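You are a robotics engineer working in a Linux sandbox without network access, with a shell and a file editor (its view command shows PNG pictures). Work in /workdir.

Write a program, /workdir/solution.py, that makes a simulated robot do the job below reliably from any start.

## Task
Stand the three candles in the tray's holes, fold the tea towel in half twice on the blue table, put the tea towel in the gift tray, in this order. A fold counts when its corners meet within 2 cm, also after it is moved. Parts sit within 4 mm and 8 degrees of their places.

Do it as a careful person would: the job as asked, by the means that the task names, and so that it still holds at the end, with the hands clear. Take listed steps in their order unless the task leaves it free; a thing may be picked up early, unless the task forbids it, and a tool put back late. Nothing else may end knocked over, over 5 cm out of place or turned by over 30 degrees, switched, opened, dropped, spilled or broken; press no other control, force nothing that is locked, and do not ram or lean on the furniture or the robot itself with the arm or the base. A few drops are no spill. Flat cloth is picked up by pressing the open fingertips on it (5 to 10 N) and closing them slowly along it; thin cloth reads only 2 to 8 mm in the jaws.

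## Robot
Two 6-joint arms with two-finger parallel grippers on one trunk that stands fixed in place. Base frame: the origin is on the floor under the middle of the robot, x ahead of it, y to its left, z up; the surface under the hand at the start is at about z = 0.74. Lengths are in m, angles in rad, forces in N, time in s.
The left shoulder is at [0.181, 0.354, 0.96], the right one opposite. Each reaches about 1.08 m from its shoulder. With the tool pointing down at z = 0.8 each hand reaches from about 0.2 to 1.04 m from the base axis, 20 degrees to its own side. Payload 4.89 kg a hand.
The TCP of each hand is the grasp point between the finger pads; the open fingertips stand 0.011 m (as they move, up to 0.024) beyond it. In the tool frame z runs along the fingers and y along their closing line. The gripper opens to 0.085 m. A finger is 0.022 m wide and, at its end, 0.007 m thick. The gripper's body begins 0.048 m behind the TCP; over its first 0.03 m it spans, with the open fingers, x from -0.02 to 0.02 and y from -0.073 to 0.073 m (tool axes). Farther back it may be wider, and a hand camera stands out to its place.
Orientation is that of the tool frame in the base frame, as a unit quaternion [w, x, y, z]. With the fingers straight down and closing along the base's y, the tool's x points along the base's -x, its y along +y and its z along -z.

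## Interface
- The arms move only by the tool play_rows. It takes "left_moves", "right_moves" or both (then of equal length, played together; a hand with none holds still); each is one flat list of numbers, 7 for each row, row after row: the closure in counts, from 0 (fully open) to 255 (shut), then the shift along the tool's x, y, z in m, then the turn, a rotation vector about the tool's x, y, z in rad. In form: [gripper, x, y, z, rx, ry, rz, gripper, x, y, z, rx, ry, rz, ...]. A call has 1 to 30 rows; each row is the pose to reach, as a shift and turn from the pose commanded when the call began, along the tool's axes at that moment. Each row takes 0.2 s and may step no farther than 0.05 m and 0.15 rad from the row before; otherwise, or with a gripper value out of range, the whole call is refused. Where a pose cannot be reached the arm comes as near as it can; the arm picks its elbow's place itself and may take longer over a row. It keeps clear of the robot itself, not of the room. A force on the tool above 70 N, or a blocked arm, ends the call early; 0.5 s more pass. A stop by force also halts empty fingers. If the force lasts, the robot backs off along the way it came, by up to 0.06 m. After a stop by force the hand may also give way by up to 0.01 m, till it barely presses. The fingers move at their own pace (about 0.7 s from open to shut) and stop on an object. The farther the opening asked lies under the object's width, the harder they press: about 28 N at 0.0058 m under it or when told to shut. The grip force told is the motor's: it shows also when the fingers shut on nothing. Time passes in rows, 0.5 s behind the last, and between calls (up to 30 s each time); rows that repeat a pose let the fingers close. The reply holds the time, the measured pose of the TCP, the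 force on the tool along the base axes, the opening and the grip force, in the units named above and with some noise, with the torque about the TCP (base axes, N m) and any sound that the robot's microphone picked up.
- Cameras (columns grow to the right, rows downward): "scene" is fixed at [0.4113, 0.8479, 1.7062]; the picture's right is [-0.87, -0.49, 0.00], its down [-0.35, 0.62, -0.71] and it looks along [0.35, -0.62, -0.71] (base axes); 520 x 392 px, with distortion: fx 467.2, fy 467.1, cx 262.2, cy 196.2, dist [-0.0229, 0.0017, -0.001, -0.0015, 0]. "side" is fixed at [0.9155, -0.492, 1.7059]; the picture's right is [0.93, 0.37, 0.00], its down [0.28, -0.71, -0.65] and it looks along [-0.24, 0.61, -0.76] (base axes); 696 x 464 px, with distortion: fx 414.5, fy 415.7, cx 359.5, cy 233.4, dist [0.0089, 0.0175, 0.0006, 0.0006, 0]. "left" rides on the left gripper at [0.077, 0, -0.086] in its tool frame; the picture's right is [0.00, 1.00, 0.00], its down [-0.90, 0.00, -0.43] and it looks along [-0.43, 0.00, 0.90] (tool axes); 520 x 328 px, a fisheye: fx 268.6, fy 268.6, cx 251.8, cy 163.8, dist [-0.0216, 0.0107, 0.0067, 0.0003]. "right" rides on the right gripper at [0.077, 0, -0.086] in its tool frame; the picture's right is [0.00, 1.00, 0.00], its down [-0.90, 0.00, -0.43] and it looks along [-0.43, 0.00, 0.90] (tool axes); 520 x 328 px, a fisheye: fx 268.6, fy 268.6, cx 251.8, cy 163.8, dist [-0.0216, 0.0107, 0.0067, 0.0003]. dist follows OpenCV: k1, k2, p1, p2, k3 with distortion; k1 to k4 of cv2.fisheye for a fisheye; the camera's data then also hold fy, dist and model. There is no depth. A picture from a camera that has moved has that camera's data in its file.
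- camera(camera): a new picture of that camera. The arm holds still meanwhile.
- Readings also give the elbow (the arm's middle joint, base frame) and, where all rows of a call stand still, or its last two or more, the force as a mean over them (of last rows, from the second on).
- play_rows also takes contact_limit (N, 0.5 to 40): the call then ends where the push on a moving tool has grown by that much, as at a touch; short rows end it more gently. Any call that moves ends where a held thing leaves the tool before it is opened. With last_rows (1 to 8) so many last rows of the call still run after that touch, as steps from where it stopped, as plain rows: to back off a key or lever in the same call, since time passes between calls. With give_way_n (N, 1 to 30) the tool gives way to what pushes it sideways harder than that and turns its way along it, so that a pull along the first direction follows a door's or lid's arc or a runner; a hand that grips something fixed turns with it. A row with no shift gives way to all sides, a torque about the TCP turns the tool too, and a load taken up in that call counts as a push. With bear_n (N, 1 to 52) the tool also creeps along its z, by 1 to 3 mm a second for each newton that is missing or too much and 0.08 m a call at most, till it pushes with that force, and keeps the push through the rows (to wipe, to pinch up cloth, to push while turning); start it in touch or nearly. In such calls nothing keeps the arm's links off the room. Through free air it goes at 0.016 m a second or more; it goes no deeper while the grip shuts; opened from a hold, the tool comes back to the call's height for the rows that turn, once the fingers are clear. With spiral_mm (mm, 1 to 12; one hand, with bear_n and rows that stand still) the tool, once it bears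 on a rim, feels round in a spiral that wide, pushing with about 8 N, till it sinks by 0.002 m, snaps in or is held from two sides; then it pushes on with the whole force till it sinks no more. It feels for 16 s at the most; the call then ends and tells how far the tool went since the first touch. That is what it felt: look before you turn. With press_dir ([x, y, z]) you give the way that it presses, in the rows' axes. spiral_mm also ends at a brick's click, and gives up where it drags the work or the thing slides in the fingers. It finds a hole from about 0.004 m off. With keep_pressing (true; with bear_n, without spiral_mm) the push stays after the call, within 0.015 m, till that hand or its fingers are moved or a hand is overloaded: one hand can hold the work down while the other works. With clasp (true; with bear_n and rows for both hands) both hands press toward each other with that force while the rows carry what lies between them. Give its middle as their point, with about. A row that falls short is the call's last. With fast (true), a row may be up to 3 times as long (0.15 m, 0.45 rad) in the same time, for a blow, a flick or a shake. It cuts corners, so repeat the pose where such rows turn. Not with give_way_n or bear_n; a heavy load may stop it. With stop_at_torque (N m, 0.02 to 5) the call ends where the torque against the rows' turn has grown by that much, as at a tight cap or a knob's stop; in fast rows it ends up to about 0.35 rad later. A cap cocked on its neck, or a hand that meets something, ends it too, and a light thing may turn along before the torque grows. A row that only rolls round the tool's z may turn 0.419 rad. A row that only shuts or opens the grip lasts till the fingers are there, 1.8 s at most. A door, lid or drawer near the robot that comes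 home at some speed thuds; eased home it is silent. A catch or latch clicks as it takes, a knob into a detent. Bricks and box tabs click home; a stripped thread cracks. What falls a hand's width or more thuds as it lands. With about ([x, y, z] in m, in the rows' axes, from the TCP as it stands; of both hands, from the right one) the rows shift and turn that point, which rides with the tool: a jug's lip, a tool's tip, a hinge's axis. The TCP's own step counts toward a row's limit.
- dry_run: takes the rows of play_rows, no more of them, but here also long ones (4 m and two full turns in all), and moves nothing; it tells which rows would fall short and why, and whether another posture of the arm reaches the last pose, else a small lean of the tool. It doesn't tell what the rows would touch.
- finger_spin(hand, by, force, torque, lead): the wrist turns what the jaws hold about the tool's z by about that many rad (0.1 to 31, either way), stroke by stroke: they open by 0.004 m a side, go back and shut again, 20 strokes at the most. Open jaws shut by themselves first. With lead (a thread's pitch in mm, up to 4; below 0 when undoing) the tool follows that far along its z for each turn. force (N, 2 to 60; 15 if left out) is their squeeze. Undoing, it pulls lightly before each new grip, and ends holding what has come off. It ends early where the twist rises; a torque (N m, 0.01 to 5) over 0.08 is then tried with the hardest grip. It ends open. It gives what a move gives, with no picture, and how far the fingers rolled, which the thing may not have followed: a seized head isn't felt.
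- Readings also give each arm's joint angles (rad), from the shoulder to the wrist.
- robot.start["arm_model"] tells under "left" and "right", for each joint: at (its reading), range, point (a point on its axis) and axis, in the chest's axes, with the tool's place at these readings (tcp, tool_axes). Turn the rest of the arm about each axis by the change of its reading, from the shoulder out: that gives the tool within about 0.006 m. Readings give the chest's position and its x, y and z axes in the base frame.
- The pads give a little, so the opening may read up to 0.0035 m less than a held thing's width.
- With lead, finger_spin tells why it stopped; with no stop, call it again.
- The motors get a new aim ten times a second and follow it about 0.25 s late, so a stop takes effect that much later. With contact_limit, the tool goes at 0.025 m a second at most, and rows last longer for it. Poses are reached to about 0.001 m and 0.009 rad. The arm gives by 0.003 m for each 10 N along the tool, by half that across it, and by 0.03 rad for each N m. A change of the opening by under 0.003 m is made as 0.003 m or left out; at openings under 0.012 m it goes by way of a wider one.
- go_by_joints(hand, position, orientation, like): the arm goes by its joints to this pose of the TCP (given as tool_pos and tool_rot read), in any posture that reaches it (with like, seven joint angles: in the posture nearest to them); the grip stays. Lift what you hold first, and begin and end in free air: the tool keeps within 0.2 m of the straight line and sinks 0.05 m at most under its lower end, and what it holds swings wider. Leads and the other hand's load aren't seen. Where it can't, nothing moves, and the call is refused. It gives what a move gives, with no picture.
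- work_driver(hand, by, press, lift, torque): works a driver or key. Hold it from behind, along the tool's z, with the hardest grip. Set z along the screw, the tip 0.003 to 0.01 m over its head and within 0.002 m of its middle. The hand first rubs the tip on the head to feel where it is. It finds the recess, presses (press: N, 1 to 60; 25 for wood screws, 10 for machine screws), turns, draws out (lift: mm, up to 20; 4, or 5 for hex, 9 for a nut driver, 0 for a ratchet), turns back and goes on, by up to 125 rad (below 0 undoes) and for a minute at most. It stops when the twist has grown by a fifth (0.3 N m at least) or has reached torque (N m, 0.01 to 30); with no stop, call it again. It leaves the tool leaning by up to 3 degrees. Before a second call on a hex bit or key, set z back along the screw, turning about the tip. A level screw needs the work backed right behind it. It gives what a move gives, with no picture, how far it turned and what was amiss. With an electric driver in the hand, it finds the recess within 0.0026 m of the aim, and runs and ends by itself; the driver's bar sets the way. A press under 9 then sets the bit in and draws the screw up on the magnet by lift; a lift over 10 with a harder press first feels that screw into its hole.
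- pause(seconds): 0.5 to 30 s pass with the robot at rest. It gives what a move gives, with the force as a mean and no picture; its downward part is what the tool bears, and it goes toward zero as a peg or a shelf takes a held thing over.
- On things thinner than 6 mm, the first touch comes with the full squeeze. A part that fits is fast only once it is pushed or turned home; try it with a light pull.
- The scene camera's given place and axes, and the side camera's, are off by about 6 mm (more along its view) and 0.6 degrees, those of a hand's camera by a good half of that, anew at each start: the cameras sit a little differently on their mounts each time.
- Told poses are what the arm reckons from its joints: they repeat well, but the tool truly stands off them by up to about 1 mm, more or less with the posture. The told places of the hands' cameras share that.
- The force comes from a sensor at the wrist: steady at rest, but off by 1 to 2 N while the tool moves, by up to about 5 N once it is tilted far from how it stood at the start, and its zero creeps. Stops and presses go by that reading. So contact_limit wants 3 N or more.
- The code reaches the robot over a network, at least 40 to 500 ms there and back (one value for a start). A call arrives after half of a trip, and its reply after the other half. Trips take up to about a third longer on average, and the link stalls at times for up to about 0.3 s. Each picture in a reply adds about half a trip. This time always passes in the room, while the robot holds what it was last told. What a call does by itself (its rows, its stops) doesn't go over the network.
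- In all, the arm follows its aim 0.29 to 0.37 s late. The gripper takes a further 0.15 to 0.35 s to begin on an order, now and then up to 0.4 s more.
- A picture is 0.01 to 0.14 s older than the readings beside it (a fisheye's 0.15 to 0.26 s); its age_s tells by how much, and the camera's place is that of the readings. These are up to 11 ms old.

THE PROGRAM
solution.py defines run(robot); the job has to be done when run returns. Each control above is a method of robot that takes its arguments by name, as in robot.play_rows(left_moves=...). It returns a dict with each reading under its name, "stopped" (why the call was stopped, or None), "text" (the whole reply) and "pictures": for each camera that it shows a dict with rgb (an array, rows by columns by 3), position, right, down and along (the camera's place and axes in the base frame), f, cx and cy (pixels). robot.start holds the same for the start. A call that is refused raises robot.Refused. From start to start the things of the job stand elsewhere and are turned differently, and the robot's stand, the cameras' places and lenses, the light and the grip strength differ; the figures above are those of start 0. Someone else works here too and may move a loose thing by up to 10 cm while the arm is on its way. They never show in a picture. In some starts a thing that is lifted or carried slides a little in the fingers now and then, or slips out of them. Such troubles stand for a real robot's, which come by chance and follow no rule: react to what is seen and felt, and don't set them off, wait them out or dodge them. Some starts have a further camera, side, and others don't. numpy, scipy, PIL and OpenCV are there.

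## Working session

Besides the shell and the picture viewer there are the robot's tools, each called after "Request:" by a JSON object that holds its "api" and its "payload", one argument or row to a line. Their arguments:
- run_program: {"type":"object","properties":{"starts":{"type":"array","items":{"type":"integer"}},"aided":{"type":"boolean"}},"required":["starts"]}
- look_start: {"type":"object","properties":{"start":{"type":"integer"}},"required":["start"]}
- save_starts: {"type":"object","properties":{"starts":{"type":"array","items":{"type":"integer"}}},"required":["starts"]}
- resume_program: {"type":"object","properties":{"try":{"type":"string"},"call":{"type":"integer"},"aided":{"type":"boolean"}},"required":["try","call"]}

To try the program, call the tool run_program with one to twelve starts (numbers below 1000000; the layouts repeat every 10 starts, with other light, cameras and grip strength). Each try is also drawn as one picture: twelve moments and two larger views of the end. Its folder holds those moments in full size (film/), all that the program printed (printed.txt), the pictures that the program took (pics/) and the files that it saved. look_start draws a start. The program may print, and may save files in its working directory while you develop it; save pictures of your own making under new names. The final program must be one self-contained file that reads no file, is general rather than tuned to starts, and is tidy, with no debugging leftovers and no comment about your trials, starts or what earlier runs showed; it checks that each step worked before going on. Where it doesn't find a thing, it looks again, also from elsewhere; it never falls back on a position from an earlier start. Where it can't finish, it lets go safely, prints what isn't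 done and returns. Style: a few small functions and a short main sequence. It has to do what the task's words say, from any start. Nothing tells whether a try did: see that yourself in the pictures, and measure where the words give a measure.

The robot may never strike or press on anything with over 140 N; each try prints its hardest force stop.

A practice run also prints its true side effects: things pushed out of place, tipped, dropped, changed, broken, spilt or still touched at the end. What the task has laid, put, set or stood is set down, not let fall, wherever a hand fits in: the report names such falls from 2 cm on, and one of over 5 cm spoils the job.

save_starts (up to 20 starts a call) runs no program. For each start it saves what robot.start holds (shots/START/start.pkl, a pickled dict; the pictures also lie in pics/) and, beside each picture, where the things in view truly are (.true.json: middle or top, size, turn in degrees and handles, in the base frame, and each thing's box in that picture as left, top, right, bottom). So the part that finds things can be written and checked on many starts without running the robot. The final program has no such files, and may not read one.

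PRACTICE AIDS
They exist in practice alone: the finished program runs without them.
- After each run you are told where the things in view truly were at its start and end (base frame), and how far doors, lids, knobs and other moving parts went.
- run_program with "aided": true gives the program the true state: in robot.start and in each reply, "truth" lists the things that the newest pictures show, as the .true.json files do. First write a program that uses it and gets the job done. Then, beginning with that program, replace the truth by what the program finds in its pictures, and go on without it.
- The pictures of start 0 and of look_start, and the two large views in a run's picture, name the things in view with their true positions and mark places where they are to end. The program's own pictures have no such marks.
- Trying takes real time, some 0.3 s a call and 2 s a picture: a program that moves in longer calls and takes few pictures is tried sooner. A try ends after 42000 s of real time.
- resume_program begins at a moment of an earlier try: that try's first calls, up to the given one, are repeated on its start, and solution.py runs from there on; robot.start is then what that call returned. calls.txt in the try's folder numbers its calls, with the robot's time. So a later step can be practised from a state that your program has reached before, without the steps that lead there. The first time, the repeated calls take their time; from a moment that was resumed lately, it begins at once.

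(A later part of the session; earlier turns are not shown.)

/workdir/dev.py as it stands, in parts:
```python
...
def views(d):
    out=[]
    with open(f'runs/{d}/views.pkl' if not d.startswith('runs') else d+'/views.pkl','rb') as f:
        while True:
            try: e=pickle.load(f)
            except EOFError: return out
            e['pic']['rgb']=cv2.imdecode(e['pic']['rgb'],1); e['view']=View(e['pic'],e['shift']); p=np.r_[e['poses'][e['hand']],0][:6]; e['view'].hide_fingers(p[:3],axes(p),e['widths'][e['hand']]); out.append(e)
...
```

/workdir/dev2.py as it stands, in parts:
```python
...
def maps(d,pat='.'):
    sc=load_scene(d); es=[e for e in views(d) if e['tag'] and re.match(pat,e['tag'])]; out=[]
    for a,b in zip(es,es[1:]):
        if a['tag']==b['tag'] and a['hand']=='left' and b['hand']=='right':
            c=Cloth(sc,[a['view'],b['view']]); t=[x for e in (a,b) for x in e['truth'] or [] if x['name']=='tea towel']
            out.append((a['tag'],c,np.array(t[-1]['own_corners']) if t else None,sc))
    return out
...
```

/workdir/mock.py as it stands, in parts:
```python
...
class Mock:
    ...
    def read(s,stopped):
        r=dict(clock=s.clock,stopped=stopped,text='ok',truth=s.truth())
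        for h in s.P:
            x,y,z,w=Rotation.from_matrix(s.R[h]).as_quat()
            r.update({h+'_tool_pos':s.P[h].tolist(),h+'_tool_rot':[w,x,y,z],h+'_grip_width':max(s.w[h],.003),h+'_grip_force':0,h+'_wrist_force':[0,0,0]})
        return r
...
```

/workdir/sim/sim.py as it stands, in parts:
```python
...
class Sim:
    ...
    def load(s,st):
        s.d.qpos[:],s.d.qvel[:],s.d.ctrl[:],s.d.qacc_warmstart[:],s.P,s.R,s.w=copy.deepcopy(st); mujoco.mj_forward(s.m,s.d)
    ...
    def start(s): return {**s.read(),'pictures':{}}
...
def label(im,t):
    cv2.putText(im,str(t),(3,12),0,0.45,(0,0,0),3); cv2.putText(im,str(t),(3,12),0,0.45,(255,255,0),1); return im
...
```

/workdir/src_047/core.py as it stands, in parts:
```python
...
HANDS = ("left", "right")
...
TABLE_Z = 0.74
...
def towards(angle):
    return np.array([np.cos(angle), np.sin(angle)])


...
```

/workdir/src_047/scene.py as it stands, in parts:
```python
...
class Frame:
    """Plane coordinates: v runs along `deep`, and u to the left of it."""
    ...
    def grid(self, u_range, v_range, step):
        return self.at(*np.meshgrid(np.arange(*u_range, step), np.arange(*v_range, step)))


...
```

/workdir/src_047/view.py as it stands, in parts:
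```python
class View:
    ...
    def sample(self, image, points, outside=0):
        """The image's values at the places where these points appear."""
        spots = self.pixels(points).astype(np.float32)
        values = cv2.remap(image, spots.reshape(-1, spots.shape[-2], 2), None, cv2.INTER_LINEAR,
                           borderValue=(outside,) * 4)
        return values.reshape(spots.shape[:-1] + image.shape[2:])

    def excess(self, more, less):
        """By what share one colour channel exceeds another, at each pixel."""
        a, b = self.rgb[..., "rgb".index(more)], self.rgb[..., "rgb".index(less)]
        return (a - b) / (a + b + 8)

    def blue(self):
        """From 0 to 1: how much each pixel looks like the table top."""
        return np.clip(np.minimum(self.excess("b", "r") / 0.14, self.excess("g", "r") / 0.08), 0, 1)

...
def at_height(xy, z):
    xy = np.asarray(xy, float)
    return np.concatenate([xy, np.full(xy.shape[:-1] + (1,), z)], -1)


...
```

```bash
cd /workdir && ls -la --time-style=full-iso runs/048_start215 runs/048_start210 | grep -E "film.png|log.txt"; sed -n '/CANDLES/,$p' runs/048_start214/log.txt | cut -c1-260 | head -50; echo; sed -n '/#5[0-9] /,$p' runs/048_start218/log.txt | cut -c1-260 | head -70
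```

```text
-rw-r--r--   1 agent agent  1219609 1970-01-01 00:00:00.000000000 +0000 film.png
-rw-r--r--   1 agent agent    21546 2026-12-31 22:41:10.090207249 +0000 log.txt
-rw-r--r--   1 agent agent  1292908 1970-01-01 00:00:00.000000000 +0000 film.png
-rw-r--r--   1 agent agent    20111 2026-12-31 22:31:37.544036372 +0000 log.txt
#73 [514s clk 158.6] CANDLES True
#76 [533s clk 163.4] == s0: [[1045, 140, 741], [991, 3, 741], [846, -46, 741], [916, 82, 798]] open 0.22 top 0.822 pairs [123, 147, 152, 153, 157, 272]
#76 [533s clk 163.4] share 1.39 corners [] straight []
#76 [536s clk 163.4] chosen l0:0.60/525
#79 [572s clk 178.6] pinch try 0 l:[ 0.989  0.623  0.77  -0.008  0.202 -0.003] w=0.0000 F=[ 0.3  0.4 -0.2]
#82 [591s clk 185.6] pinch try 1 l:[ 0.99   0.623  0.768 -0.002  0.196 -0.002] w=0.0000 F=[ 0.8  0.2 -0.3]
#85 [609s clk 192.4] pinch try 2 l:[ 0.989  0.621  0.765 -0.007  0.204 -0.007] w=0.0000 F=[-2.  -6.  11.4]
#85 [609s clk 192.4] trail left [0.54 0.2 ] 83 room 0.035 reach 0.102 apart 1.00 edge False
#86 [631s clk 198.9] SHORT 0.013  l:[ 0.781 -0.111  1.349 -0.121  0.741 -0.397] w=0.0000 F=[ 1.  -0.8 -0.1]
#86 [631s clk 198.9] lifted l:[ 0.781 -0.111  1.349 -0.121  0.741 -0.397] w=0.0000 F=[ 1.  -0.8 -0.1]
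#87 [649s clk 205.0] laid l:[ 0.882  0.542  0.765 -0.132 -0.001 -0.008] w=0.0000 F=[0.2 0.  0.1]
#92 [684s clk 215.2] == s1: [[1045, 140, 741], [991, 3, 741], [846, -46, 741], [916, 82, 798]] open 0.22 top 0.822 pairs [123, 147, 152, 153, 157, 272]
#92 [684s clk 215.2] share 1.41 corners [] straight []
#92 [687s clk 215.2] chosen l0:0.60/532
#95 [731s clk 231.3] pinch try 0 l:[ 0.948  0.623  0.768 -0.012 -0.002 -0.   ] w=0.0000 F=[-0.2  0.1  0. ]
#98 [753s clk 238.6] pinch try 1 l:[ 0.947  0.623  0.766 -0.006  0.008 -0.004] w=0.0000 F=[0.1 0.3 0.1]
#101 [773s clk 245.3] pinch try 2 l:[ 0.948  0.62   0.764 -0.012 -0.002 -0.008] w=0.0000 F=[-2.1 -6.6 11.7]
#101 [773s clk 245.3] trail left [0.54 0.2 ] 83 room 0.035 reach 0.102 apart 1.00 edge False
#102 [799s clk 252.7] SHORT 0.013  l:[ 0.778 -0.11   1.348 -0.126  0.747 -0.4  ] w=0.0000 F=[ 1.2 -1.1 -0.3]
#102 [799s clk 252.7] lifted l:[ 0.778 -0.11   1.348 -0.126  0.747 -0.4  ] w=0.0000 F=[ 1.2 -1.1 -0.3]
#103 [823s clk 259.6] laid l:[ 0.881  0.544  0.767 -0.13   0.002  0.002] w=0.0000 F=[ 0.3 -0.1  0.4]
#108 [859s clk 269.8] == s2: [[1045, 140, 741], [991, 3, 741], [846, -46, 741], [916, 82, 798]] open 0.22 top 0.822 pairs [123, 147, 152, 153, 157, 272]
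#108 [859s clk 269.8] share 1.40 corners [] straight []
#108 [862s clk 269.8] chosen l0:0.60/525
#111 [901s clk 284.7] pinch try 0 l:[ 0.989  0.624  0.77   0.004  0.202 -0.002] w=0.0000 F=[0.8 0.5 0. ]
#114 [924s clk 293.3] pinch try 1 l:[ 0.988  0.623  0.768 -0.002  0.198 -0.004] w=0.0000 F=[0.3 0.2 0.4]
#117 [943s clk 300.0] pinch try 2 l:[ 0.99   0.621  0.765 -0.007  0.2   -0.011] w=0.0000 F=[-1.9 -5.9 11.4]
#117 [944s clk 300.0] trail left [0.54 0.2 ] 83 room 0.035 reach 0.102 apart 1.00 edge False
#118 [965s clk 306.4] SHORT 0.016  l:[ 0.779 -0.113  1.346 -0.121  0.741 -0.397] w=0.0000 F=[ 1.4 -0.8 -0.1]
#118 [965s clk 306.4] lifted l:[ 0.779 -0.113  1.346 -0.121  0.741 -0.397] w=0.0000 F=[ 1.4 -0.8 -0.1]
#119 [985s clk 312.6] laid l:[ 0.886  0.544  0.767 -0.134  0.002 -0.004] w=0.0000 F=[ 0.  -0.1  0.1]
#124 [1020s clk 322.7] == s3: [[1045, 140, 741], [991, 3, 741], [846, -46, 741], [916, 82, 798]] open 0.22 top 0.822 pairs [123, 147, 152, 153, 157, 272]
#124 [1020s clk 322.7] share 1.55 corners [] straight []
#124 [1024s clk 322.7] chosen l0:0.60/532
#127 [1069s clk 338.8] pinch try 0 l:[ 0.947  0.622  0.768 -0.01  -0.004  0.004] w=0.0000 F=[0.3 0.6 0. ]
#130 [1093s clk 346.3] pinch try 1 l:[ 0.947  0.623  0.766 -0.012  0.    -0.006] w=0.0000 F=[ 0.1  0.1 -0.1]
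#133 [1115s clk 352.8] pinch try 2 l:[ 0.948  0.62   0.764 -0.008  0.002 -0.006] w=0.0000 F=[-0.9 -6.  12. ]
#133 [1115s clk 352.8] trail left [0.54 0.2 ] 83 room 0.035 reach 0.102 apart 1.00 edge False
#134 [1136s clk 359.2] lifted l:[ 0.775 -0.108  1.35  -0.129  0.741 -0.401] w=0.0000 F=[ 0.7 -0.7 -0.2]
#135 [1155s clk 365.5] laid l:[ 0.884  0.544  0.766 -0.13   0.004 -0.006] w=0.0000 F=[ 0.3  0.2 -0.1]
#140 [1188s clk 375.6] == s4: [[1045, 140, 741], [991, 3, 741], [846, -46, 741], [916, 82, 798]] open 0.22 top 0.822 pairs [123, 147, 152, 153, 157, 272]
#140 [1188s clk 375.6] share 1.41 corners [] straight []
#140 [1191s clk 375.6] chosen l0:0.60/525
#143 [1227s clk 391.0] pinch try 0 l:[ 0.989  0.623  0.769 -0.002  0.198 -0.002] w=0.0000 F=[0.7 0.1 0.3]
#146 [1249s clk 398.0] pinch try 1 l:[ 0.989  0.623  0.768 -0.004  0.202  0.002] w=0.0000 F=[0.7 0.6 0.4]
#149 [1267s clk 405.1] pinch try 2 l:[ 0.99   0.62   0.766  0.002  0.202 -0.004] w=0.0000 F=[-1.9 -5.2 10.7]
#149 [1267s clk 405.1] trail left [0.54 0.2 ] 83 room 0.035 reach 0.102 apart 1.00 edge False
#150 [1286s clk 411.6] lifted l:[ 0.775 -0.109  1.349 -0.131  0.743 -0.4  ] w=0.0000 F=[ 1.6 -0.8 -0.1]
#151 [1308s clk 418.6] laid l:[ 0.882  0.544  0.766 -0.13   0.    -0.006] w=0.0000 F=[ 0.2  0.3 -0.2]
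#156 [1340s clk 429.0] == s5: [[1045, 140, 741], [991, 3, 741], [846, -46, 741], [916, 82, 798]] open 0.22 top 0.822 pairs [123, 147, 152, 153, 157, 272]

#52 [317s clk 96.8] grasp [0.9137 0.5482 0.799  0.149  0.     0.    ] l:[ 0.914  0.549  0.799  0.15   0.002 -0.002] w=0.0440 F=[0.4 0.4 0.8]
#53 [333s clk 100.4] carried to [0.71  0.205] top 0.775 l:[ 0.71   0.205  0.834 -0.317 -0.006 -0.001] w=0.0436 F=[-0.3 -0.3 -1.3]
#54 [343s clk 102.8] lowered stopped in row 1 (left hand): the force  l:[ 0.711  0.206  0.803 -0.315  0.004  0.001] w=0.0436 F=[-0.1  0.1  0.6]
#61 [376s clk 115.0] grasp [0.7103 0.2054 0.799  0.7659 0.35   0.    ] r:[ 0.71   0.205  0.798  0.767  0.349 -0.005] w=0.0440 F=[0.1 1.1 0.4]
#62 [404s clk 117.2] SHORT 0.302 stopped in row 9 (right hand): the held thing left the tool; the commanded pose is now the measured one r:[0.83  0.046 0.909 0.548 0.35  0.006] w=0.0299 F=[0.4 1.2 0.2]
#62 [404s clk 117.2] carried to [ 1.008  -0.1927] top 0.850 r:[0.83  0.046 0.909 0.548 0.35  0.006] w=0.0299 F=[0.4 1.2 0.2]
#66 [439s clk 122.8] holes [(array([ 1.0082, -0.3394]), np.float32(0.16468923)), (array([ 1.0074, -0.2653]), np.float32(0.18281637)), (array([ 1.0081, -0.1923]), np.float32(0.59306))]
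#69 [456s clk 126.7] candles []
#71 [469s clk 131.1] fallen None None
#73 [480s clk 134.5] holes [(array([ 1.0096, -0.3386]), np.float32(0.1586427)), (array([ 1.0091, -0.264 ]), np.float32(0.19359279)), (array([ 1.0097, -0.1912]), np.float32(0.5989804))]
#76 [492s clk 137.2] candles []
#78 [505s clk 141.4] fallen None None
#80 [517s clk 144.9] holes [(array([ 1.0076, -0.3402]), np.float32(0.16512017)), (array([ 1.0075, -0.2659]), np.float32(0.19517303)), (array([ 1.0082, -0.1933]), np.float32(0.5995245))]
#83 [528s clk 147.9] candles []
#85 [542s clk 152.5] fallen None None
#87 [556s clk 156.8] holes [(array([ 1.008 , -0.3397]), np.float32(0.16119352)), (array([ 1.0074, -0.2658]), np.float32(0.19639842)), (array([ 1.008, -0.193]), np.float32(0.6058112))]
#90 [573s clk 160.6] candles []
#92 [589s clk 166.2] fallen None None
#94 [600s clk 169.7] holes [(array([ 1.0095, -0.3406]), np.float32(0.17856194)), (array([ 1.0087, -0.2662]), np.float32(0.20755573)), (array([ 1.0095, -0.1932]), np.float32(0.60434335))]
#97 [613s clk 173.5] candles []
#99 [631s clk 178.8] fallen None None
#101 [645s clk 183.0] holes [(array([ 1.0081, -0.3397]), np.float32(0.16397558)), (array([ 1.0076, -0.2655]), np.float32(0.18843055)), (array([ 1.0083, -0.1927]), np.float32(0.606579))]
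#104 [659s clk 186.8] candles []
#106 [674s clk 191.1] fallen None None
#108 [687s clk 195.4] holes [(array([ 1.008 , -0.3397]), np.float32(0.17423081)), (array([ 1.0073, -0.2656]), np.float32(0.19750135)), (array([ 1.0079, -0.1929]), np.float32(0.59373444))]
#111 [701s clk 198.2] candles []
#113 [719s clk 204.0] fallen None None
#115 [733s clk 207.5] holes [(array([ 1.0083, -0.3406]), np.float32(0.17867108)), (array([ 1.0077, -0.2664]), np.float32(0.19072425)), (array([ 1.0084, -0.1936]), np.float32(0.58904696))]
#118 [748s clk 211.3] candles []
#120 [766s clk 216.5] fallen (np.float32(1.5434498), array([ 1.1805, -0.3434]), array([ 0.9923, -0.1236])) None
#122 [777s clk 219.8] holes [(array([ 1.0082, -0.3398]), np.float32(0.17276363)), (array([ 1.0076, -0.2657]), np.float32(0.19871195)), (array([ 1.0082, -0.1928]), np.float32(0.586815))]
#125 [791s clk 222.9] candles []
#127 [804s clk 227.3] fallen None None
#129 [818s clk 231.6] holes [(array([ 1.0081, -0.3397]), np.float32(0.17745864)), (array([ 1.0074, -0.2654]), np.float32(0.19578487)), (array([ 1.0079, -0.1927]), np.float32(0.611995))]
#132 [831s clk 235.3] candles []
#134 [847s clk 240.6] fallen None None
#136 [860s clk 244.9] holes [(array([ 1.0083, -0.3397]), np.float32(0.1547675)), (array([ 1.0076, -0.2658]), np.float32(0.19520843)), (array([ 1.0084, -0.1928]), np.float32(0.584315))]
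#139 [874s clk 248.7] candles []
#141 [891s clk 253.4] fallen None None
#143 [905s clk 257.6] holes [(array([ 1.0079, -0.3401]), np.float32(0.17670052)), (array([ 1.0073, -0.2657]), np.float32(0.20660187)), (array([ 1.0079, -0.193 ]), np.float32(0.598825))]
#146 [920s clk 261.5] candles []
#148 [935s clk 266.7] fallen (np.float32(1.5091965), array([ 1.1809, -0.3418]), array([ 0.9807, -0.1954])) None
#150 [944s clk 269.7] holes [(array([ 1.0084, -0.3395]), np.float32(0.17371917)), (array([ 1.0076, -0.2658]), np.float32(0.20187598)), (array([ 1.0083, -0.1927]), np.float32(0.6010046))]
#153 [961s clk 273.5] candles []
#155 [975s clk 277.9] fallen None None
#156 [982s clk 280.3] END the candles aren't all in their holes, so the tea towel wasn't begun
```

```bash
cd /workdir && python3 - <<'EOF'
exec(open('dev2.py').read())
ims=[]
for d in ['048_start211','048_start212','048_start215','048_start219']:
    es=[e for e in views(d) if e['tag'] and e['tag'].startswith('tray')]
    for e in es[:(3 if d[-3:] in('212','215') else 2)]:
        ims.append(label(np.clip(e['view'].rgb,0,255).astype(np.uint8),f"{d[9:]} {e['call']} {e['tag']}"))
grid(ims,3)
EOF
```

```text
(no output)
```

View /workdir/pics/m.png

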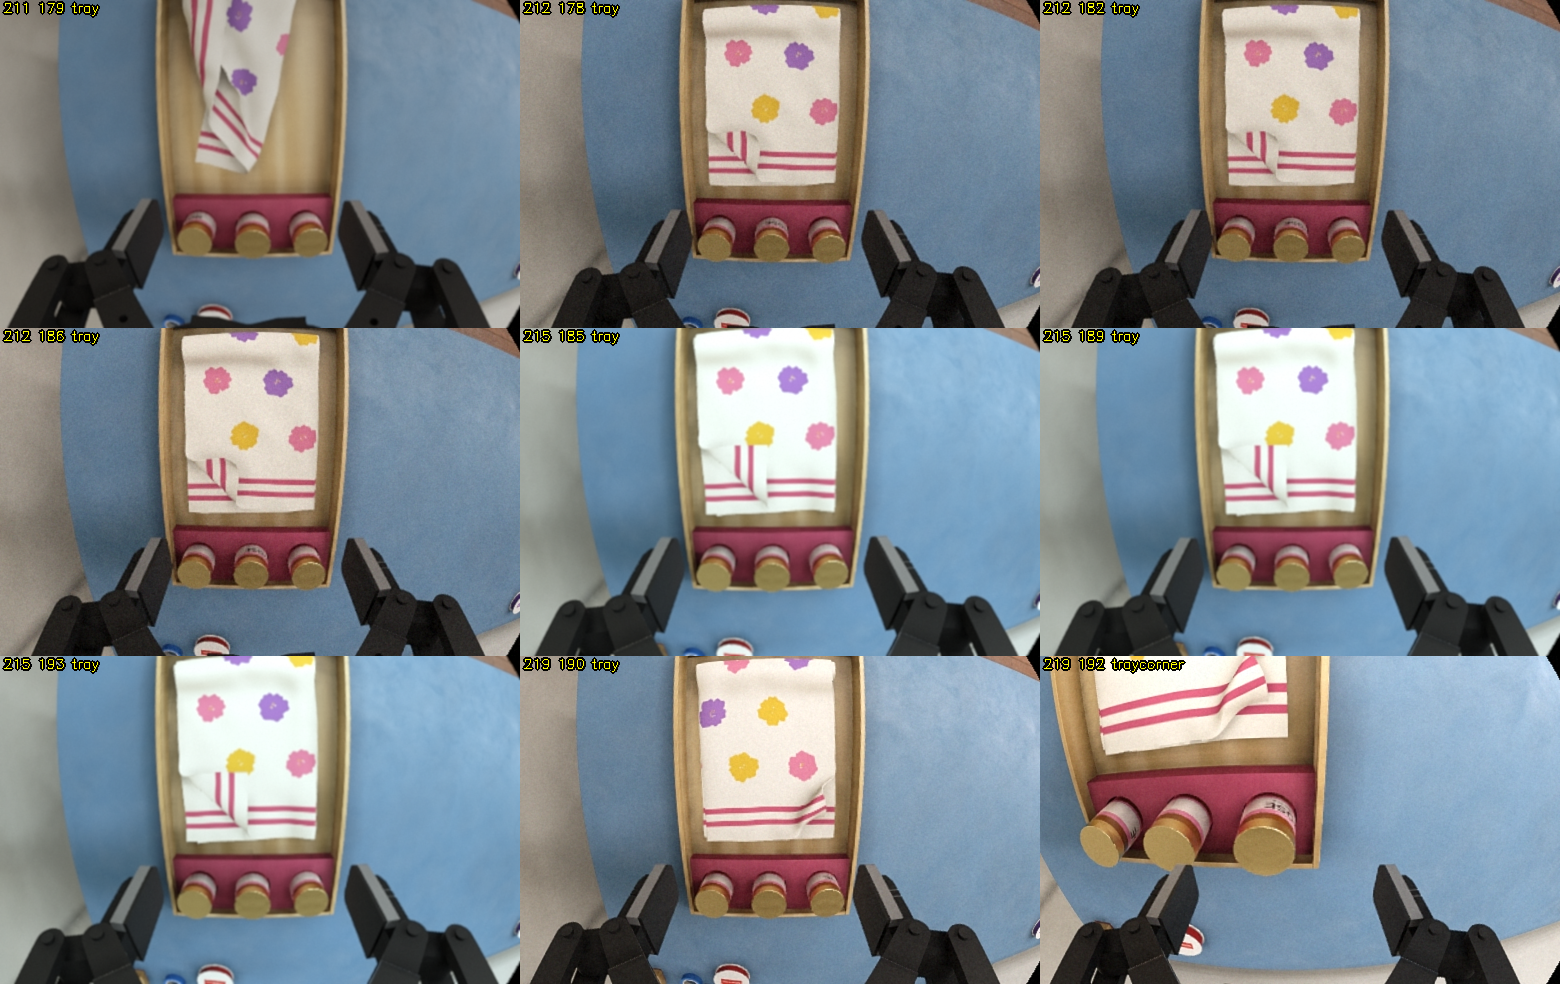

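```bash
cd /workdir && python3 - <<'EOF'
exec(open('dev2.py').read())
ims=[]
es=[e for e in views('048_start214') if e['tag']=='s0']
for e in es: ims.append(label(np.clip(e['view'].rgb,0,255).astype(np.uint8),f"214 {e['call']} {e['hand']}"))
t,c,tc,sc=maps('048_start214','s0$')[0]
im=np.clip(c.rgb,0,255).astype(np.uint8); im[c.mask>0,0]=255; ims.append(label(cv2.resize(im[::-1,::-1],(520,328)),'map'))
es=[e for e in views('048_start218') if 66<e['call']<80]
for e in es[:6]: ims.append(label(np.clip(e['view'].rgb,0,255).astype(np.uint8),f"218 {e['call']} {e['hand']}"))
grid(ims,3)
EOF
```

```text
(no output)
```

View /workdir/pics/m.png

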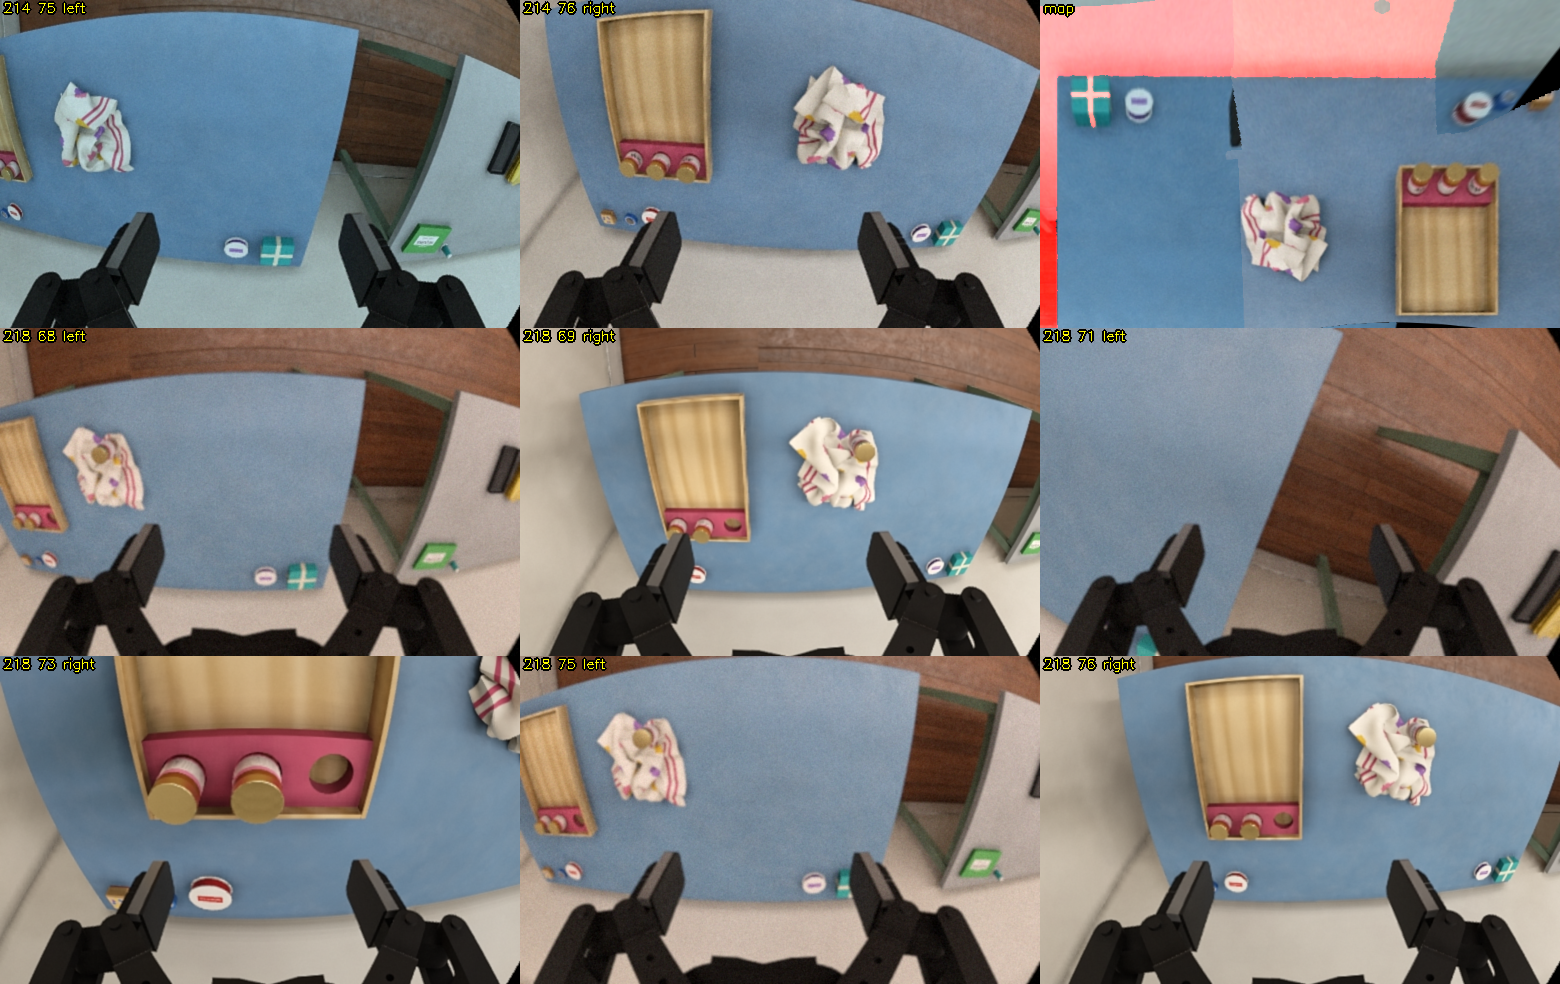

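```bash
cd /workdir && cat dev.py | head -40; python3 - <<'EOF'
exec(open('dev2.py').read())
import glob
rows=[]
for d in sorted(x[5:] for b in ('030','036','039','048') for x in glob.glob(f'runs/{b}_*')):
    try: es=views(d)[:2]
    except Exception as e: print(d,e); continue
    t=[x for e in es for x in e['truth'] or [] if x['name']=='blue table']
    if not t: continue
    top=np.array(t[0]['top'][:2]); deep=towards(np.radians(t[0].get('turn',t[0].get('turned_deg',t[0].get('yaw_deg',-90)))+90)); F=Frame(top,deep)
    if not rows: print(t[0])
    out=[]
    for e in es:
        v=e['view']; G=F.grid((-0.63,0.63),(-0.33,0.33),0.01); P=at_height(G,TABLE_Z); ok=v.sample(v.clear,P)>0.5
        c=v.sample(v.excess('b','r'),P)[ok]; b=v.sample(v.blue(),P)[ok]>0.5
        G2=F.grid((-0.6,0.6),(0.38,0.6),0.01); P2=at_height(G2,TABLE_Z); ok2=v.sample(v.clear,P2)>0.5
        f=v.sample(v.excess('b','r'),P2)[ok2]
        out+=[*np.percentile(c[b],[3,50,75]),np.percentile(f,95) if len(f) else np.nan]
    rows.append(out); print(d,np.round(out,2))
EOF
```

```text
import glob, json, pickle, os, sys
for f in ("core","view","scene"):
    exec(open(f"/workdir/src/{f}.py").read())
from PIL import Image
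def grid(ims, cols, out="pics/m.png"):
    h=max(i.shape[0] for i in ims); w=max(i.shape[1] for i in ims)
    W=np.zeros((h*((len(ims)+cols-1)//cols), w*cols,3),np.uint8)
    for k,i in enumerate(ims):
        i=np.clip(i,0,255).astype(np.uint8)
        if i.ndim==2: i=np.dstack([i]*3)
        W[h*(k//cols):h*(k//cols)+i.shape[0], w*(k%cols):w*(k%cols)+i.shape[1]]=i
    Image.fromarray(W).save(out)
def logs(pat):
    return {d.split('start')[-1]: pickle.load(open(d+'/log.pkl','rb')) for d in sorted(glob.glob(f'runs/{pat}'), key=lambda d:int(d.split('start')[-1].split('_')[0])) if os.path.exists(d+'/log.pkl')}
def views(d):
    out=[]
    with open(f'runs/{d}/views.pkl' if not d.startswith('runs') else d+'/views.pkl','rb') as f:
        while True:
            try: e=pickle.load(f)
            except EOFError: return out
            e['pic']['rgb']=cv2.imdecode(e['pic']['rgb'],1); e['view']=View(e['pic'],e['shift']); p=np.r_[e['poses'][e['hand']],0][:6]; e['view'].hide_fingers(p[:3],axes(p),e['widths'][e['hand']]); out.append(e)
def true_table(es):
    t=[x for e in es for x in (e['truth'] or []) if x['name']=='blue table'][0]; d=towards(np.radians(t['yaw']+90))
    T=Frame(np.array(t['top'][:2])-0.34*d,d); T.length=1.3; T.depth=.7; return T
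def label(im,t):
    im=np.ascontiguousarray(np.clip(im,0,255).astype(np.uint8)); cv2.putText(im,str(t),(3,12),0,0.45,(0,0,0),3); cv2.putText(im,str(t),(3,12),0,0.45,(255,255,0),1); return im
{'name': 'blue table', 'top': [0.98, 0.12, 0.74], 'size': [1.28, 0.68], 'yaw': -90.0}
030_start120 [ 0.12  0.16  0.16 -0.06  0.14  0.19  0.2  -0.03]
030_start121 [0.13 0.19 0.2  0.2  0.13 0.17 0.19 0.19]
030_start122 [ 0.13  0.17  0.18 -0.04  0.15  0.2   0.21 -0.02]
030_start123 [ 0.11  0.15  0.16 -0.06  0.12  0.16  0.17 -0.05]
030_start124 [ 0.15  0.19  0.2  -0.03  0.19  0.23  0.24  0.02]
030_start125 [ 0.16  0.21  0.22 -0.02  0.14  0.18  0.19 -0.03]
030_start126 [ 0.13  0.18  0.19 -0.03  0.17  0.22  0.23  0.01]
030_start127 [ 0.13  0.17  0.18 -0.04  0.16  0.2   0.21 -0.01]
030_start128 [ 0.14  0.18  0.19 -0.02  0.17  0.23  0.23  0.01]
030_start129 [ 0.16  0.2   0.21 -0.01  0.16  0.21  0.22 -0.  ]
030_start130 [ 0.15  0.19  0.2  -0.02  0.15  0.19  0.2  -0.02]
030_start131 [0.15 0.2  0.21 0.22 0.12 0.17 0.19 0.19]
036_start160 [ 0.11  0.15  0.16 -0.06  0.15  0.2   0.21 -0.01]
036_start161 [0.15 0.18 0.19 0.2  0.11 0.16 0.17 0.18]
036_start162 [ 0.16  0.21  0.22 -0.    0.14  0.19  0.2  -0.02]
036_start163 [ 0.13  0.18  0.18 -0.02  0.12  0.17  0.18 -0.03]
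036_start164 [ 0.13  0.17  0.18 -0.04  0.14  0.18  0.19 -0.03]
036_start165 [ 0.15  0.19  0.2  -0.02  0.13  0.17  0.18 -0.05]
036_start166 [ 0.14  0.18  0.19 -0.02  0.13  0.18  0.19 -0.03]
036_start167 [ 0.17  0.21  0.22 -0.01  0.16  0.21  0.22 -0.01]
036_start168 [ 0.14  0.18  0.19 -0.01  0.13  0.18  0.19 -0.03]
036_start169 [ 0.11  0.15  0.16 -0.06  0.11  0.15  0.16 -0.06]
036_start170 [ 0.16  0.2   0.21 -0.01  0.13  0.17  0.18 -0.04]
036_start171 [0.12 0.15 0.16 0.16 0.14 0.21 0.22 0.23]
039_start180 [ 0.14  0.18  0.19 -0.02  0.15  0.19  0.2  -0.03]
039_start181 [0.13 0.17 0.18 0.18 0.1  0.15 0.16 0.16]
039_start182 [ 0.15  0.19  0.2  -0.02  0.12  0.16  0.17 -0.06]
039_start183 [0.16 0.21 0.22 0.01 0.17 0.22 0.23 0.01]
039_start184 [ 0.12  0.15  0.16 -0.06  0.14  0.18  0.2  -0.03]
039_start185 [ 0.16  0.2   0.21 -0.01  0.14  0.19  0.2  -0.03]
039_start186 [ 0.14  0.19  0.19 -0.03  0.15  0.2   0.21 -0.02]
039_start187 [ 0.14  0.19  0.2  -0.02  0.14  0.19  0.2  -0.03]
039_start188 [ 0.14  0.18  0.19 -0.02  0.13  0.17  0.18 -0.04]
039_start189 [ 0.17  0.21  0.22  0.    0.14  0.19  0.2  -0.03]
039_start191 [0.16 0.26 0.27 0.28 0.15 0.21 0.22 0.22]
039_start201 [0.14 0.19 0.19 0.2  0.11 0.16 0.17 0.17]
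048_start210 [ 0.08  0.11  0.12 -0.1   0.15  0.2   0.21 -0.02]
048_start211 [0.1  0.13 0.14 0.15 0.13 0.18 0.19 0.19]
048_start212 [ 0.18  0.24  0.25  0.02  0.13  0.18  0.19 -0.04]
048_start213 [ 0.15  0.19  0.2  -0.02  0.14  0.18  0.19 -0.03]
048_start214 [ 0.15  0.29  0.3   0.08  0.15  0.19  0.2  -0.03]
048_start215 [ 0.15  0.19  0.2  -0.01  0.18  0.24  0.25  0.02]
048_start216 [ 0.12  0.16  0.17 -0.04  0.07  0.1   0.11 -0.11]
048_start217 [ 0.16  0.21  0.22 -0.01  0.17  0.21  0.22 -0.01]
048_start218 [ 0.09  0.12  0.13 -0.08  0.11  0.15  0.16 -0.05]
048_start219 [ 0.13  0.17  0.18 -0.03  0.12  0.17  0.18 -0.04]
048_start220 [ 0.18  0.22  0.23  0.    0.15  0.2   0.21 -0.02]
048_start227 [ 0.13  0.18  0.19 -0.03  0.15  0.2   0.21 -0.02]
```

```bash
cd /workdir && python3 - <<'EOF'
exec(open('dev2.py').read())
import glob
def tint(rgb):
    pixels = cv2.blur(np.float32(rgb), (5, 5)).reshape(-1, 3)
    pixels = pixels[pixels[:, 1] > 60]
    cool = pixels[:, 2] / (pixels[:, 0] + 1)
    colour = np.median(pixels[cool > 0.87 * np.percentile(cool, 95)], axis=0)
    return colour / colour[1]
T=[]
for d in sorted(x[5:] for b in ('036','039','048') for x in glob.glob(f'runs/{b}_*')):
    es=views(d); T+=[tint(e['pic']['rgb']) for e in es[:2]]
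    if d[:3]=='048' and d[-1] in '046':
        for h in HANDS: print(d,h,[tuple(np.round(tint(e['pic']['rgb'])[::2],2).tolist()) for e in es if e['hand']==h][:14])
T=np.array(T); print(np.median(T,0),T.min(0),T.max(0))
for p in sorted(glob.glob('shots/*/start.pkl'))[:24]:
    s=pickle.load(open(p,'rb')); print(p,{k:np.round(tint(v['rgb'])[::2],2).tolist() for k,v in s['pictures'].items()})
EOF
```

```text
048_start210 left [(0.8799999952316284, 1.100000023841858), (0.8799999952316284, 1.100000023841858), (0.8700000047683716, 1.1100000143051147), (0.8700000047683716, 1.1100000143051147), (0.8799999952316284, 1.100000023841858), (0.8799999952316284, 1.100000023841858), (0.8799999952316284, 1.100000023841858), (0.8799999952316284, 1.100000023841858), (0.8799999952316284, 1.100000023841858), (0.8799999952316284, 1.100000023841858), (0.8799999952316284, 1.100000023841858), (0.8799999952316284, 1.100000023841858), (0.8799999952316284, 1.1100000143051147), (0.8700000047683716, 1.1100000143051147)]
048_start210 right [(0.7799999713897705, 1.1799999475479126), (0.7799999713897705, 1.2000000476837158), (0.7799999713897705, 1.190000057220459), (0.7599999904632568, 1.190000057220459), (0.7799999713897705, 1.2000000476837158), (0.7799999713897705, 1.190000057220459), (0.7699999809265137, 1.2000000476837158), (0.7799999713897705, 1.190000057220459), (0.7799999713897705, 1.2000000476837158), (0.7799999713897705, 1.190000057220459), (0.7799999713897705, 1.190000057220459), (0.7799999713897705, 1.2000000476837158), (0.7699999809265137, 1.190000057220459), (0.7699999809265137, 1.190000057220459)]
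048_start214 left [(0.6800000071525574, 1.25), (0.6700000166893005, 1.2599999904632568), (0.6800000071525574, 1.2599999904632568), (0.6700000166893005, 1.2599999904632568), (0.6700000166893005, 1.25), (0.6700000166893005, 1.25), (0.6700000166893005, 1.25), (0.6700000166893005, 1.25), (0.6700000166893005, 1.2599999904632568), (0.6700000166893005, 1.25), (0.6700000166893005, 1.25), (0.6700000166893005, 1.2599999904632568), (0.6700000166893005, 1.25), (0.6700000166893005, 1.25)]
048_start214 right [(0.800000011920929, 1.190000057220459), (0.800000011920929, 1.2100000381469727), (0.800000011920929, 1.190000057220459), (0.800000011920929, 1.2000000476837158), (0.800000011920929, 1.2000000476837158), (0.800000011920929, 1.2000000476837158), (0.800000011920929, 1.2000000476837158), (0.800000011920929, 1.2100000381469727), (0.800000011920929, 1.190000057220459), (0.800000011920929, 1.2000000476837158), (0.800000011920929, 1.2000000476837158), (0.800000011920929, 1.2100000381469727), (0.800000011920929, 1.190000057220459), (0.800000011920929, 1.2000000476837158)]
048_start216 left [(0.8199999928474426, 1.1299999952316284), (0.8199999928474426, 1.1399999856948853), (0.8100000023841858, 1.1399999856948853), (0.8100000023841858, 1.1399999856948853), (0.8100000023841858, 1.1299999952316284), (0.8100000023841858, 1.1399999856948853), (0.8199999928474426, 1.1299999952316284), (0.8199999928474426, 1.1299999952316284), (0.8199999928474426, 1.1299999952316284), (0.8199999928474426, 1.1299999952316284), (0.8199999928474426, 1.1299999952316284), (0.8199999928474426, 1.1299999952316284), (0.8199999928474426, 1.1299999952316284), (0.8199999928474426, 1.1399999856948853)]
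048_start216 right [(0.8799999952316284, 1.090000033378601), (0.8799999952316284, 1.090000033378601), (0.8799999952316284, 1.090000033378601), (0.8799999952316284, 1.0800000429153442), (0.8700000047683716, 1.0800000429153442), (0.8700000047683716, 1.0800000429153442), (0.8700000047683716, 1.0800000429153442), (0.8799999952316284, 1.090000033378601), (0.8799999952316284, 1.090000033378601), (0.8799999952316284, 1.0800000429153442), (0.8799999952316284, 1.090000033378601), (0.8700000047683716, 1.090000033378601), (0.8799999952316284, 1.090000033378601), (0.8799999952316284, 1.090000033378601)]
048_start220 left [(0.7699999809265137, 1.2100000381469727), (0.7699999809265137, 1.2100000381469727), (0.7699999809265137, 1.2100000381469727), (0.7699999809265137, 1.2100000381469727), (0.7699999809265137, 1.2000000476837158), (0.7699999809265137, 1.2000000476837158), (0.7699999809265137, 1.2000000476837158), (0.7699999809265137, 1.2000000476837158), (0.7799999713897705, 1.2000000476837158), (0.7699999809265137, 1.2000000476837158), (0.7799999713897705, 1.2000000476837158), (0.7699999809265137, 1.2100000381469727), (0.7699999809265137, 1.2200000286102295), (0.7699999809265137, 1.2200000286102295)]
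048_start220 right [(0.7900000214576721, 1.2000000476837158), (0.7900000214576721, 1.2100000381469727), (0.7900000214576721, 1.2000000476837158), (0.7699999809265137, 1.2100000381469727), (0.7900000214576721, 1.2100000381469727), (0.7900000214576721, 1.2000000476837158), (0.7799999713897705, 1.2000000476837158), (0.7900000214576721, 1.2100000381469727), (0.7900000214576721, 1.2000000476837158), (0.800000011920929, 1.2000000476837158), (0.800000011920929, 1.2000000476837158), (0.7799999713897705, 1.2100000381469727), (0.7900000214576721, 1.2000000476837158), (0.7900000214576721, 1.2000000476837158)]
[0.7935 1.     1.1633] [0.6765 1.     1.081 ] [0.8828 1.     1.2481]
shots/0/start.pkl {'scene': [0.800000011920929, 1.1399999856948853], 'right': [0.800000011920929, 1.149999976158142], 'left': [0.8500000238418579, 1.1200000047683716], 'side': [0.8299999833106995, 1.1399999856948853]}
shots/1/start.pkl {'scene': [0.7599999904632568, 1.1799999475479126], 'right': [0.8100000023841858, 1.149999976158142], 'left': [1.0399999618530273, 0.8899999856948853], 'side': [0.8100000023841858, 1.149999976158142]}
shots/10/start.pkl {'scene': [0.7900000214576721, 1.190000057220459], 'right': [0.7799999713897705, 1.1799999475479126], 'left': [0.7799999713897705, 1.1799999475479126], 'side': [0.7900000214576721, 1.1799999475479126]}
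shots/11/start.pkl {'scene': [0.7900000214576721, 1.1799999475479126], 'right': [0.8399999737739563, 1.1299999952316284], 'left': [0.9900000095367432, 0.9200000166893005], 'side': [0.7799999713897705, 1.1699999570846558]}
shots/12/start.pkl {'scene': [0.8100000023841858, 1.1399999856948853], 'right': [0.7599999904632568, 1.190000057220459], 'left': [0.7799999713897705, 1.149999976158142], 'side': [0.8100000023841858, 1.25]}
shots/13/start.pkl {'scene': [0.8100000023841858, 1.1399999856948853], 'right': [0.7799999713897705, 1.2000000476837158], 'left': [0.8500000238418579, 1.1100000143051147], 'side': [0.7900000214576721, 1.149999976158142]}
shots/14/start.pkl {'scene': [0.8500000238418579, 1.1399999856948853], 'right': [0.7900000214576721, 1.1699999570846558], 'left': [0.8100000023841858, 1.149999976158142], 'side': [0.7900000214576721, 1.1799999475479126]}
shots/15/start.pkl {'scene': [0.9100000262260437, 1.0800000429153442], 'right': [0.8199999928474426, 1.1299999952316284], 'left': [0.8299999833106995, 1.1100000143051147], 'side': [0.7900000214576721, 1.149999976158142]}
shots/16/start.pkl {'scene': [0.8100000023841858, 1.149999976158142], 'right': [0.8500000238418579, 1.1299999952316284], 'left': [0.8199999928474426, 1.159999966621399], 'side': [0.8199999928474426, 1.159999966621399]}
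shots/17/start.pkl {'scene': [0.800000011920929, 1.159999966621399], 'right': [0.800000011920929, 1.149999976158142], 'left': [0.7900000214576721, 1.149999976158142], 'side': [0.7799999713897705, 1.1799999475479126]}
shots/18/start.pkl {'scene': [0.8299999833106995, 1.1100000143051147], 'right': [0.8100000023841858, 1.1100000143051147], 'left': [0.800000011920929, 1.1299999952316284], 'side': [0.800000011920929, 1.149999976158142]}
shots/19/start.pkl {'scene': [0.9300000071525574, 1.059999942779541], 'right': [0.75, 1.2200000286102295], 'left': [0.800000011920929, 1.159999966621399], 'side': [0.7900000214576721, 1.1699999570846558]}
shots/2/start.pkl {'scene': [0.8100000023841858, 1.159999966621399], 'right': [0.7799999713897705, 1.1699999570846558], 'left': [0.8199999928474426, 1.159999966621399], 'side': [0.7799999713897705, 1.2000000476837158]}
shots/3/start.pkl {'scene': [0.800000011920929, 1.159999966621399], 'right': [0.7699999809265137, 1.159999966621399], 'left': [0.800000011920929, 1.1299999952316284], 'side': [0.7799999713897705, 1.1799999475479126]}
shots/4/start.pkl {'scene': [0.8100000023841858, 1.1399999856948853], 'right': [0.8100000023841858, 1.1399999856948853], 'left': [0.800000011920929, 1.1100000143051147], 'side': [0.800000011920929, 1.1299999952316284]}
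shots/5/start.pkl {'scene': [0.7799999713897705, 1.190000057220459], 'right': [0.7799999713897705, 1.1799999475479126], 'left': [0.7900000214576721, 1.1699999570846558], 'side': [0.8199999928474426, 1.159999966621399]}
shots/6/start.pkl {'scene': [0.8399999737739563, 1.1299999952316284], 'right': [0.8100000023841858, 1.149999976158142], 'left': [0.8100000023841858, 1.1399999856948853], 'side': [0.800000011920929, 1.1699999570846558]}
shots/7/start.pkl {'scene': [0.7900000214576721, 1.2000000476837158], 'right': [0.8100000023841858, 1.1799999475479126], 'left': [0.8199999928474426, 1.159999966621399], 'side': [0.7799999713897705, 1.2000000476837158]}
shots/8/start.pkl {'scene': [0.7799999713897705, 1.190000057220459], 'right': [0.800000011920929, 1.149999976158142], 'left': [0.7900000214576721, 1.1699999570846558], 'side': [0.7799999713897705, 1.2000000476837158]}
shots/9/start.pkl {'scene': [0.7799999713897705, 1.2200000286102295], 'right': [0.7699999809265137, 1.190000057220459], 'left': [0.8299999833106995, 1.1100000143051147], 'side': [0.8100000023841858, 1.159999966621399]}
```

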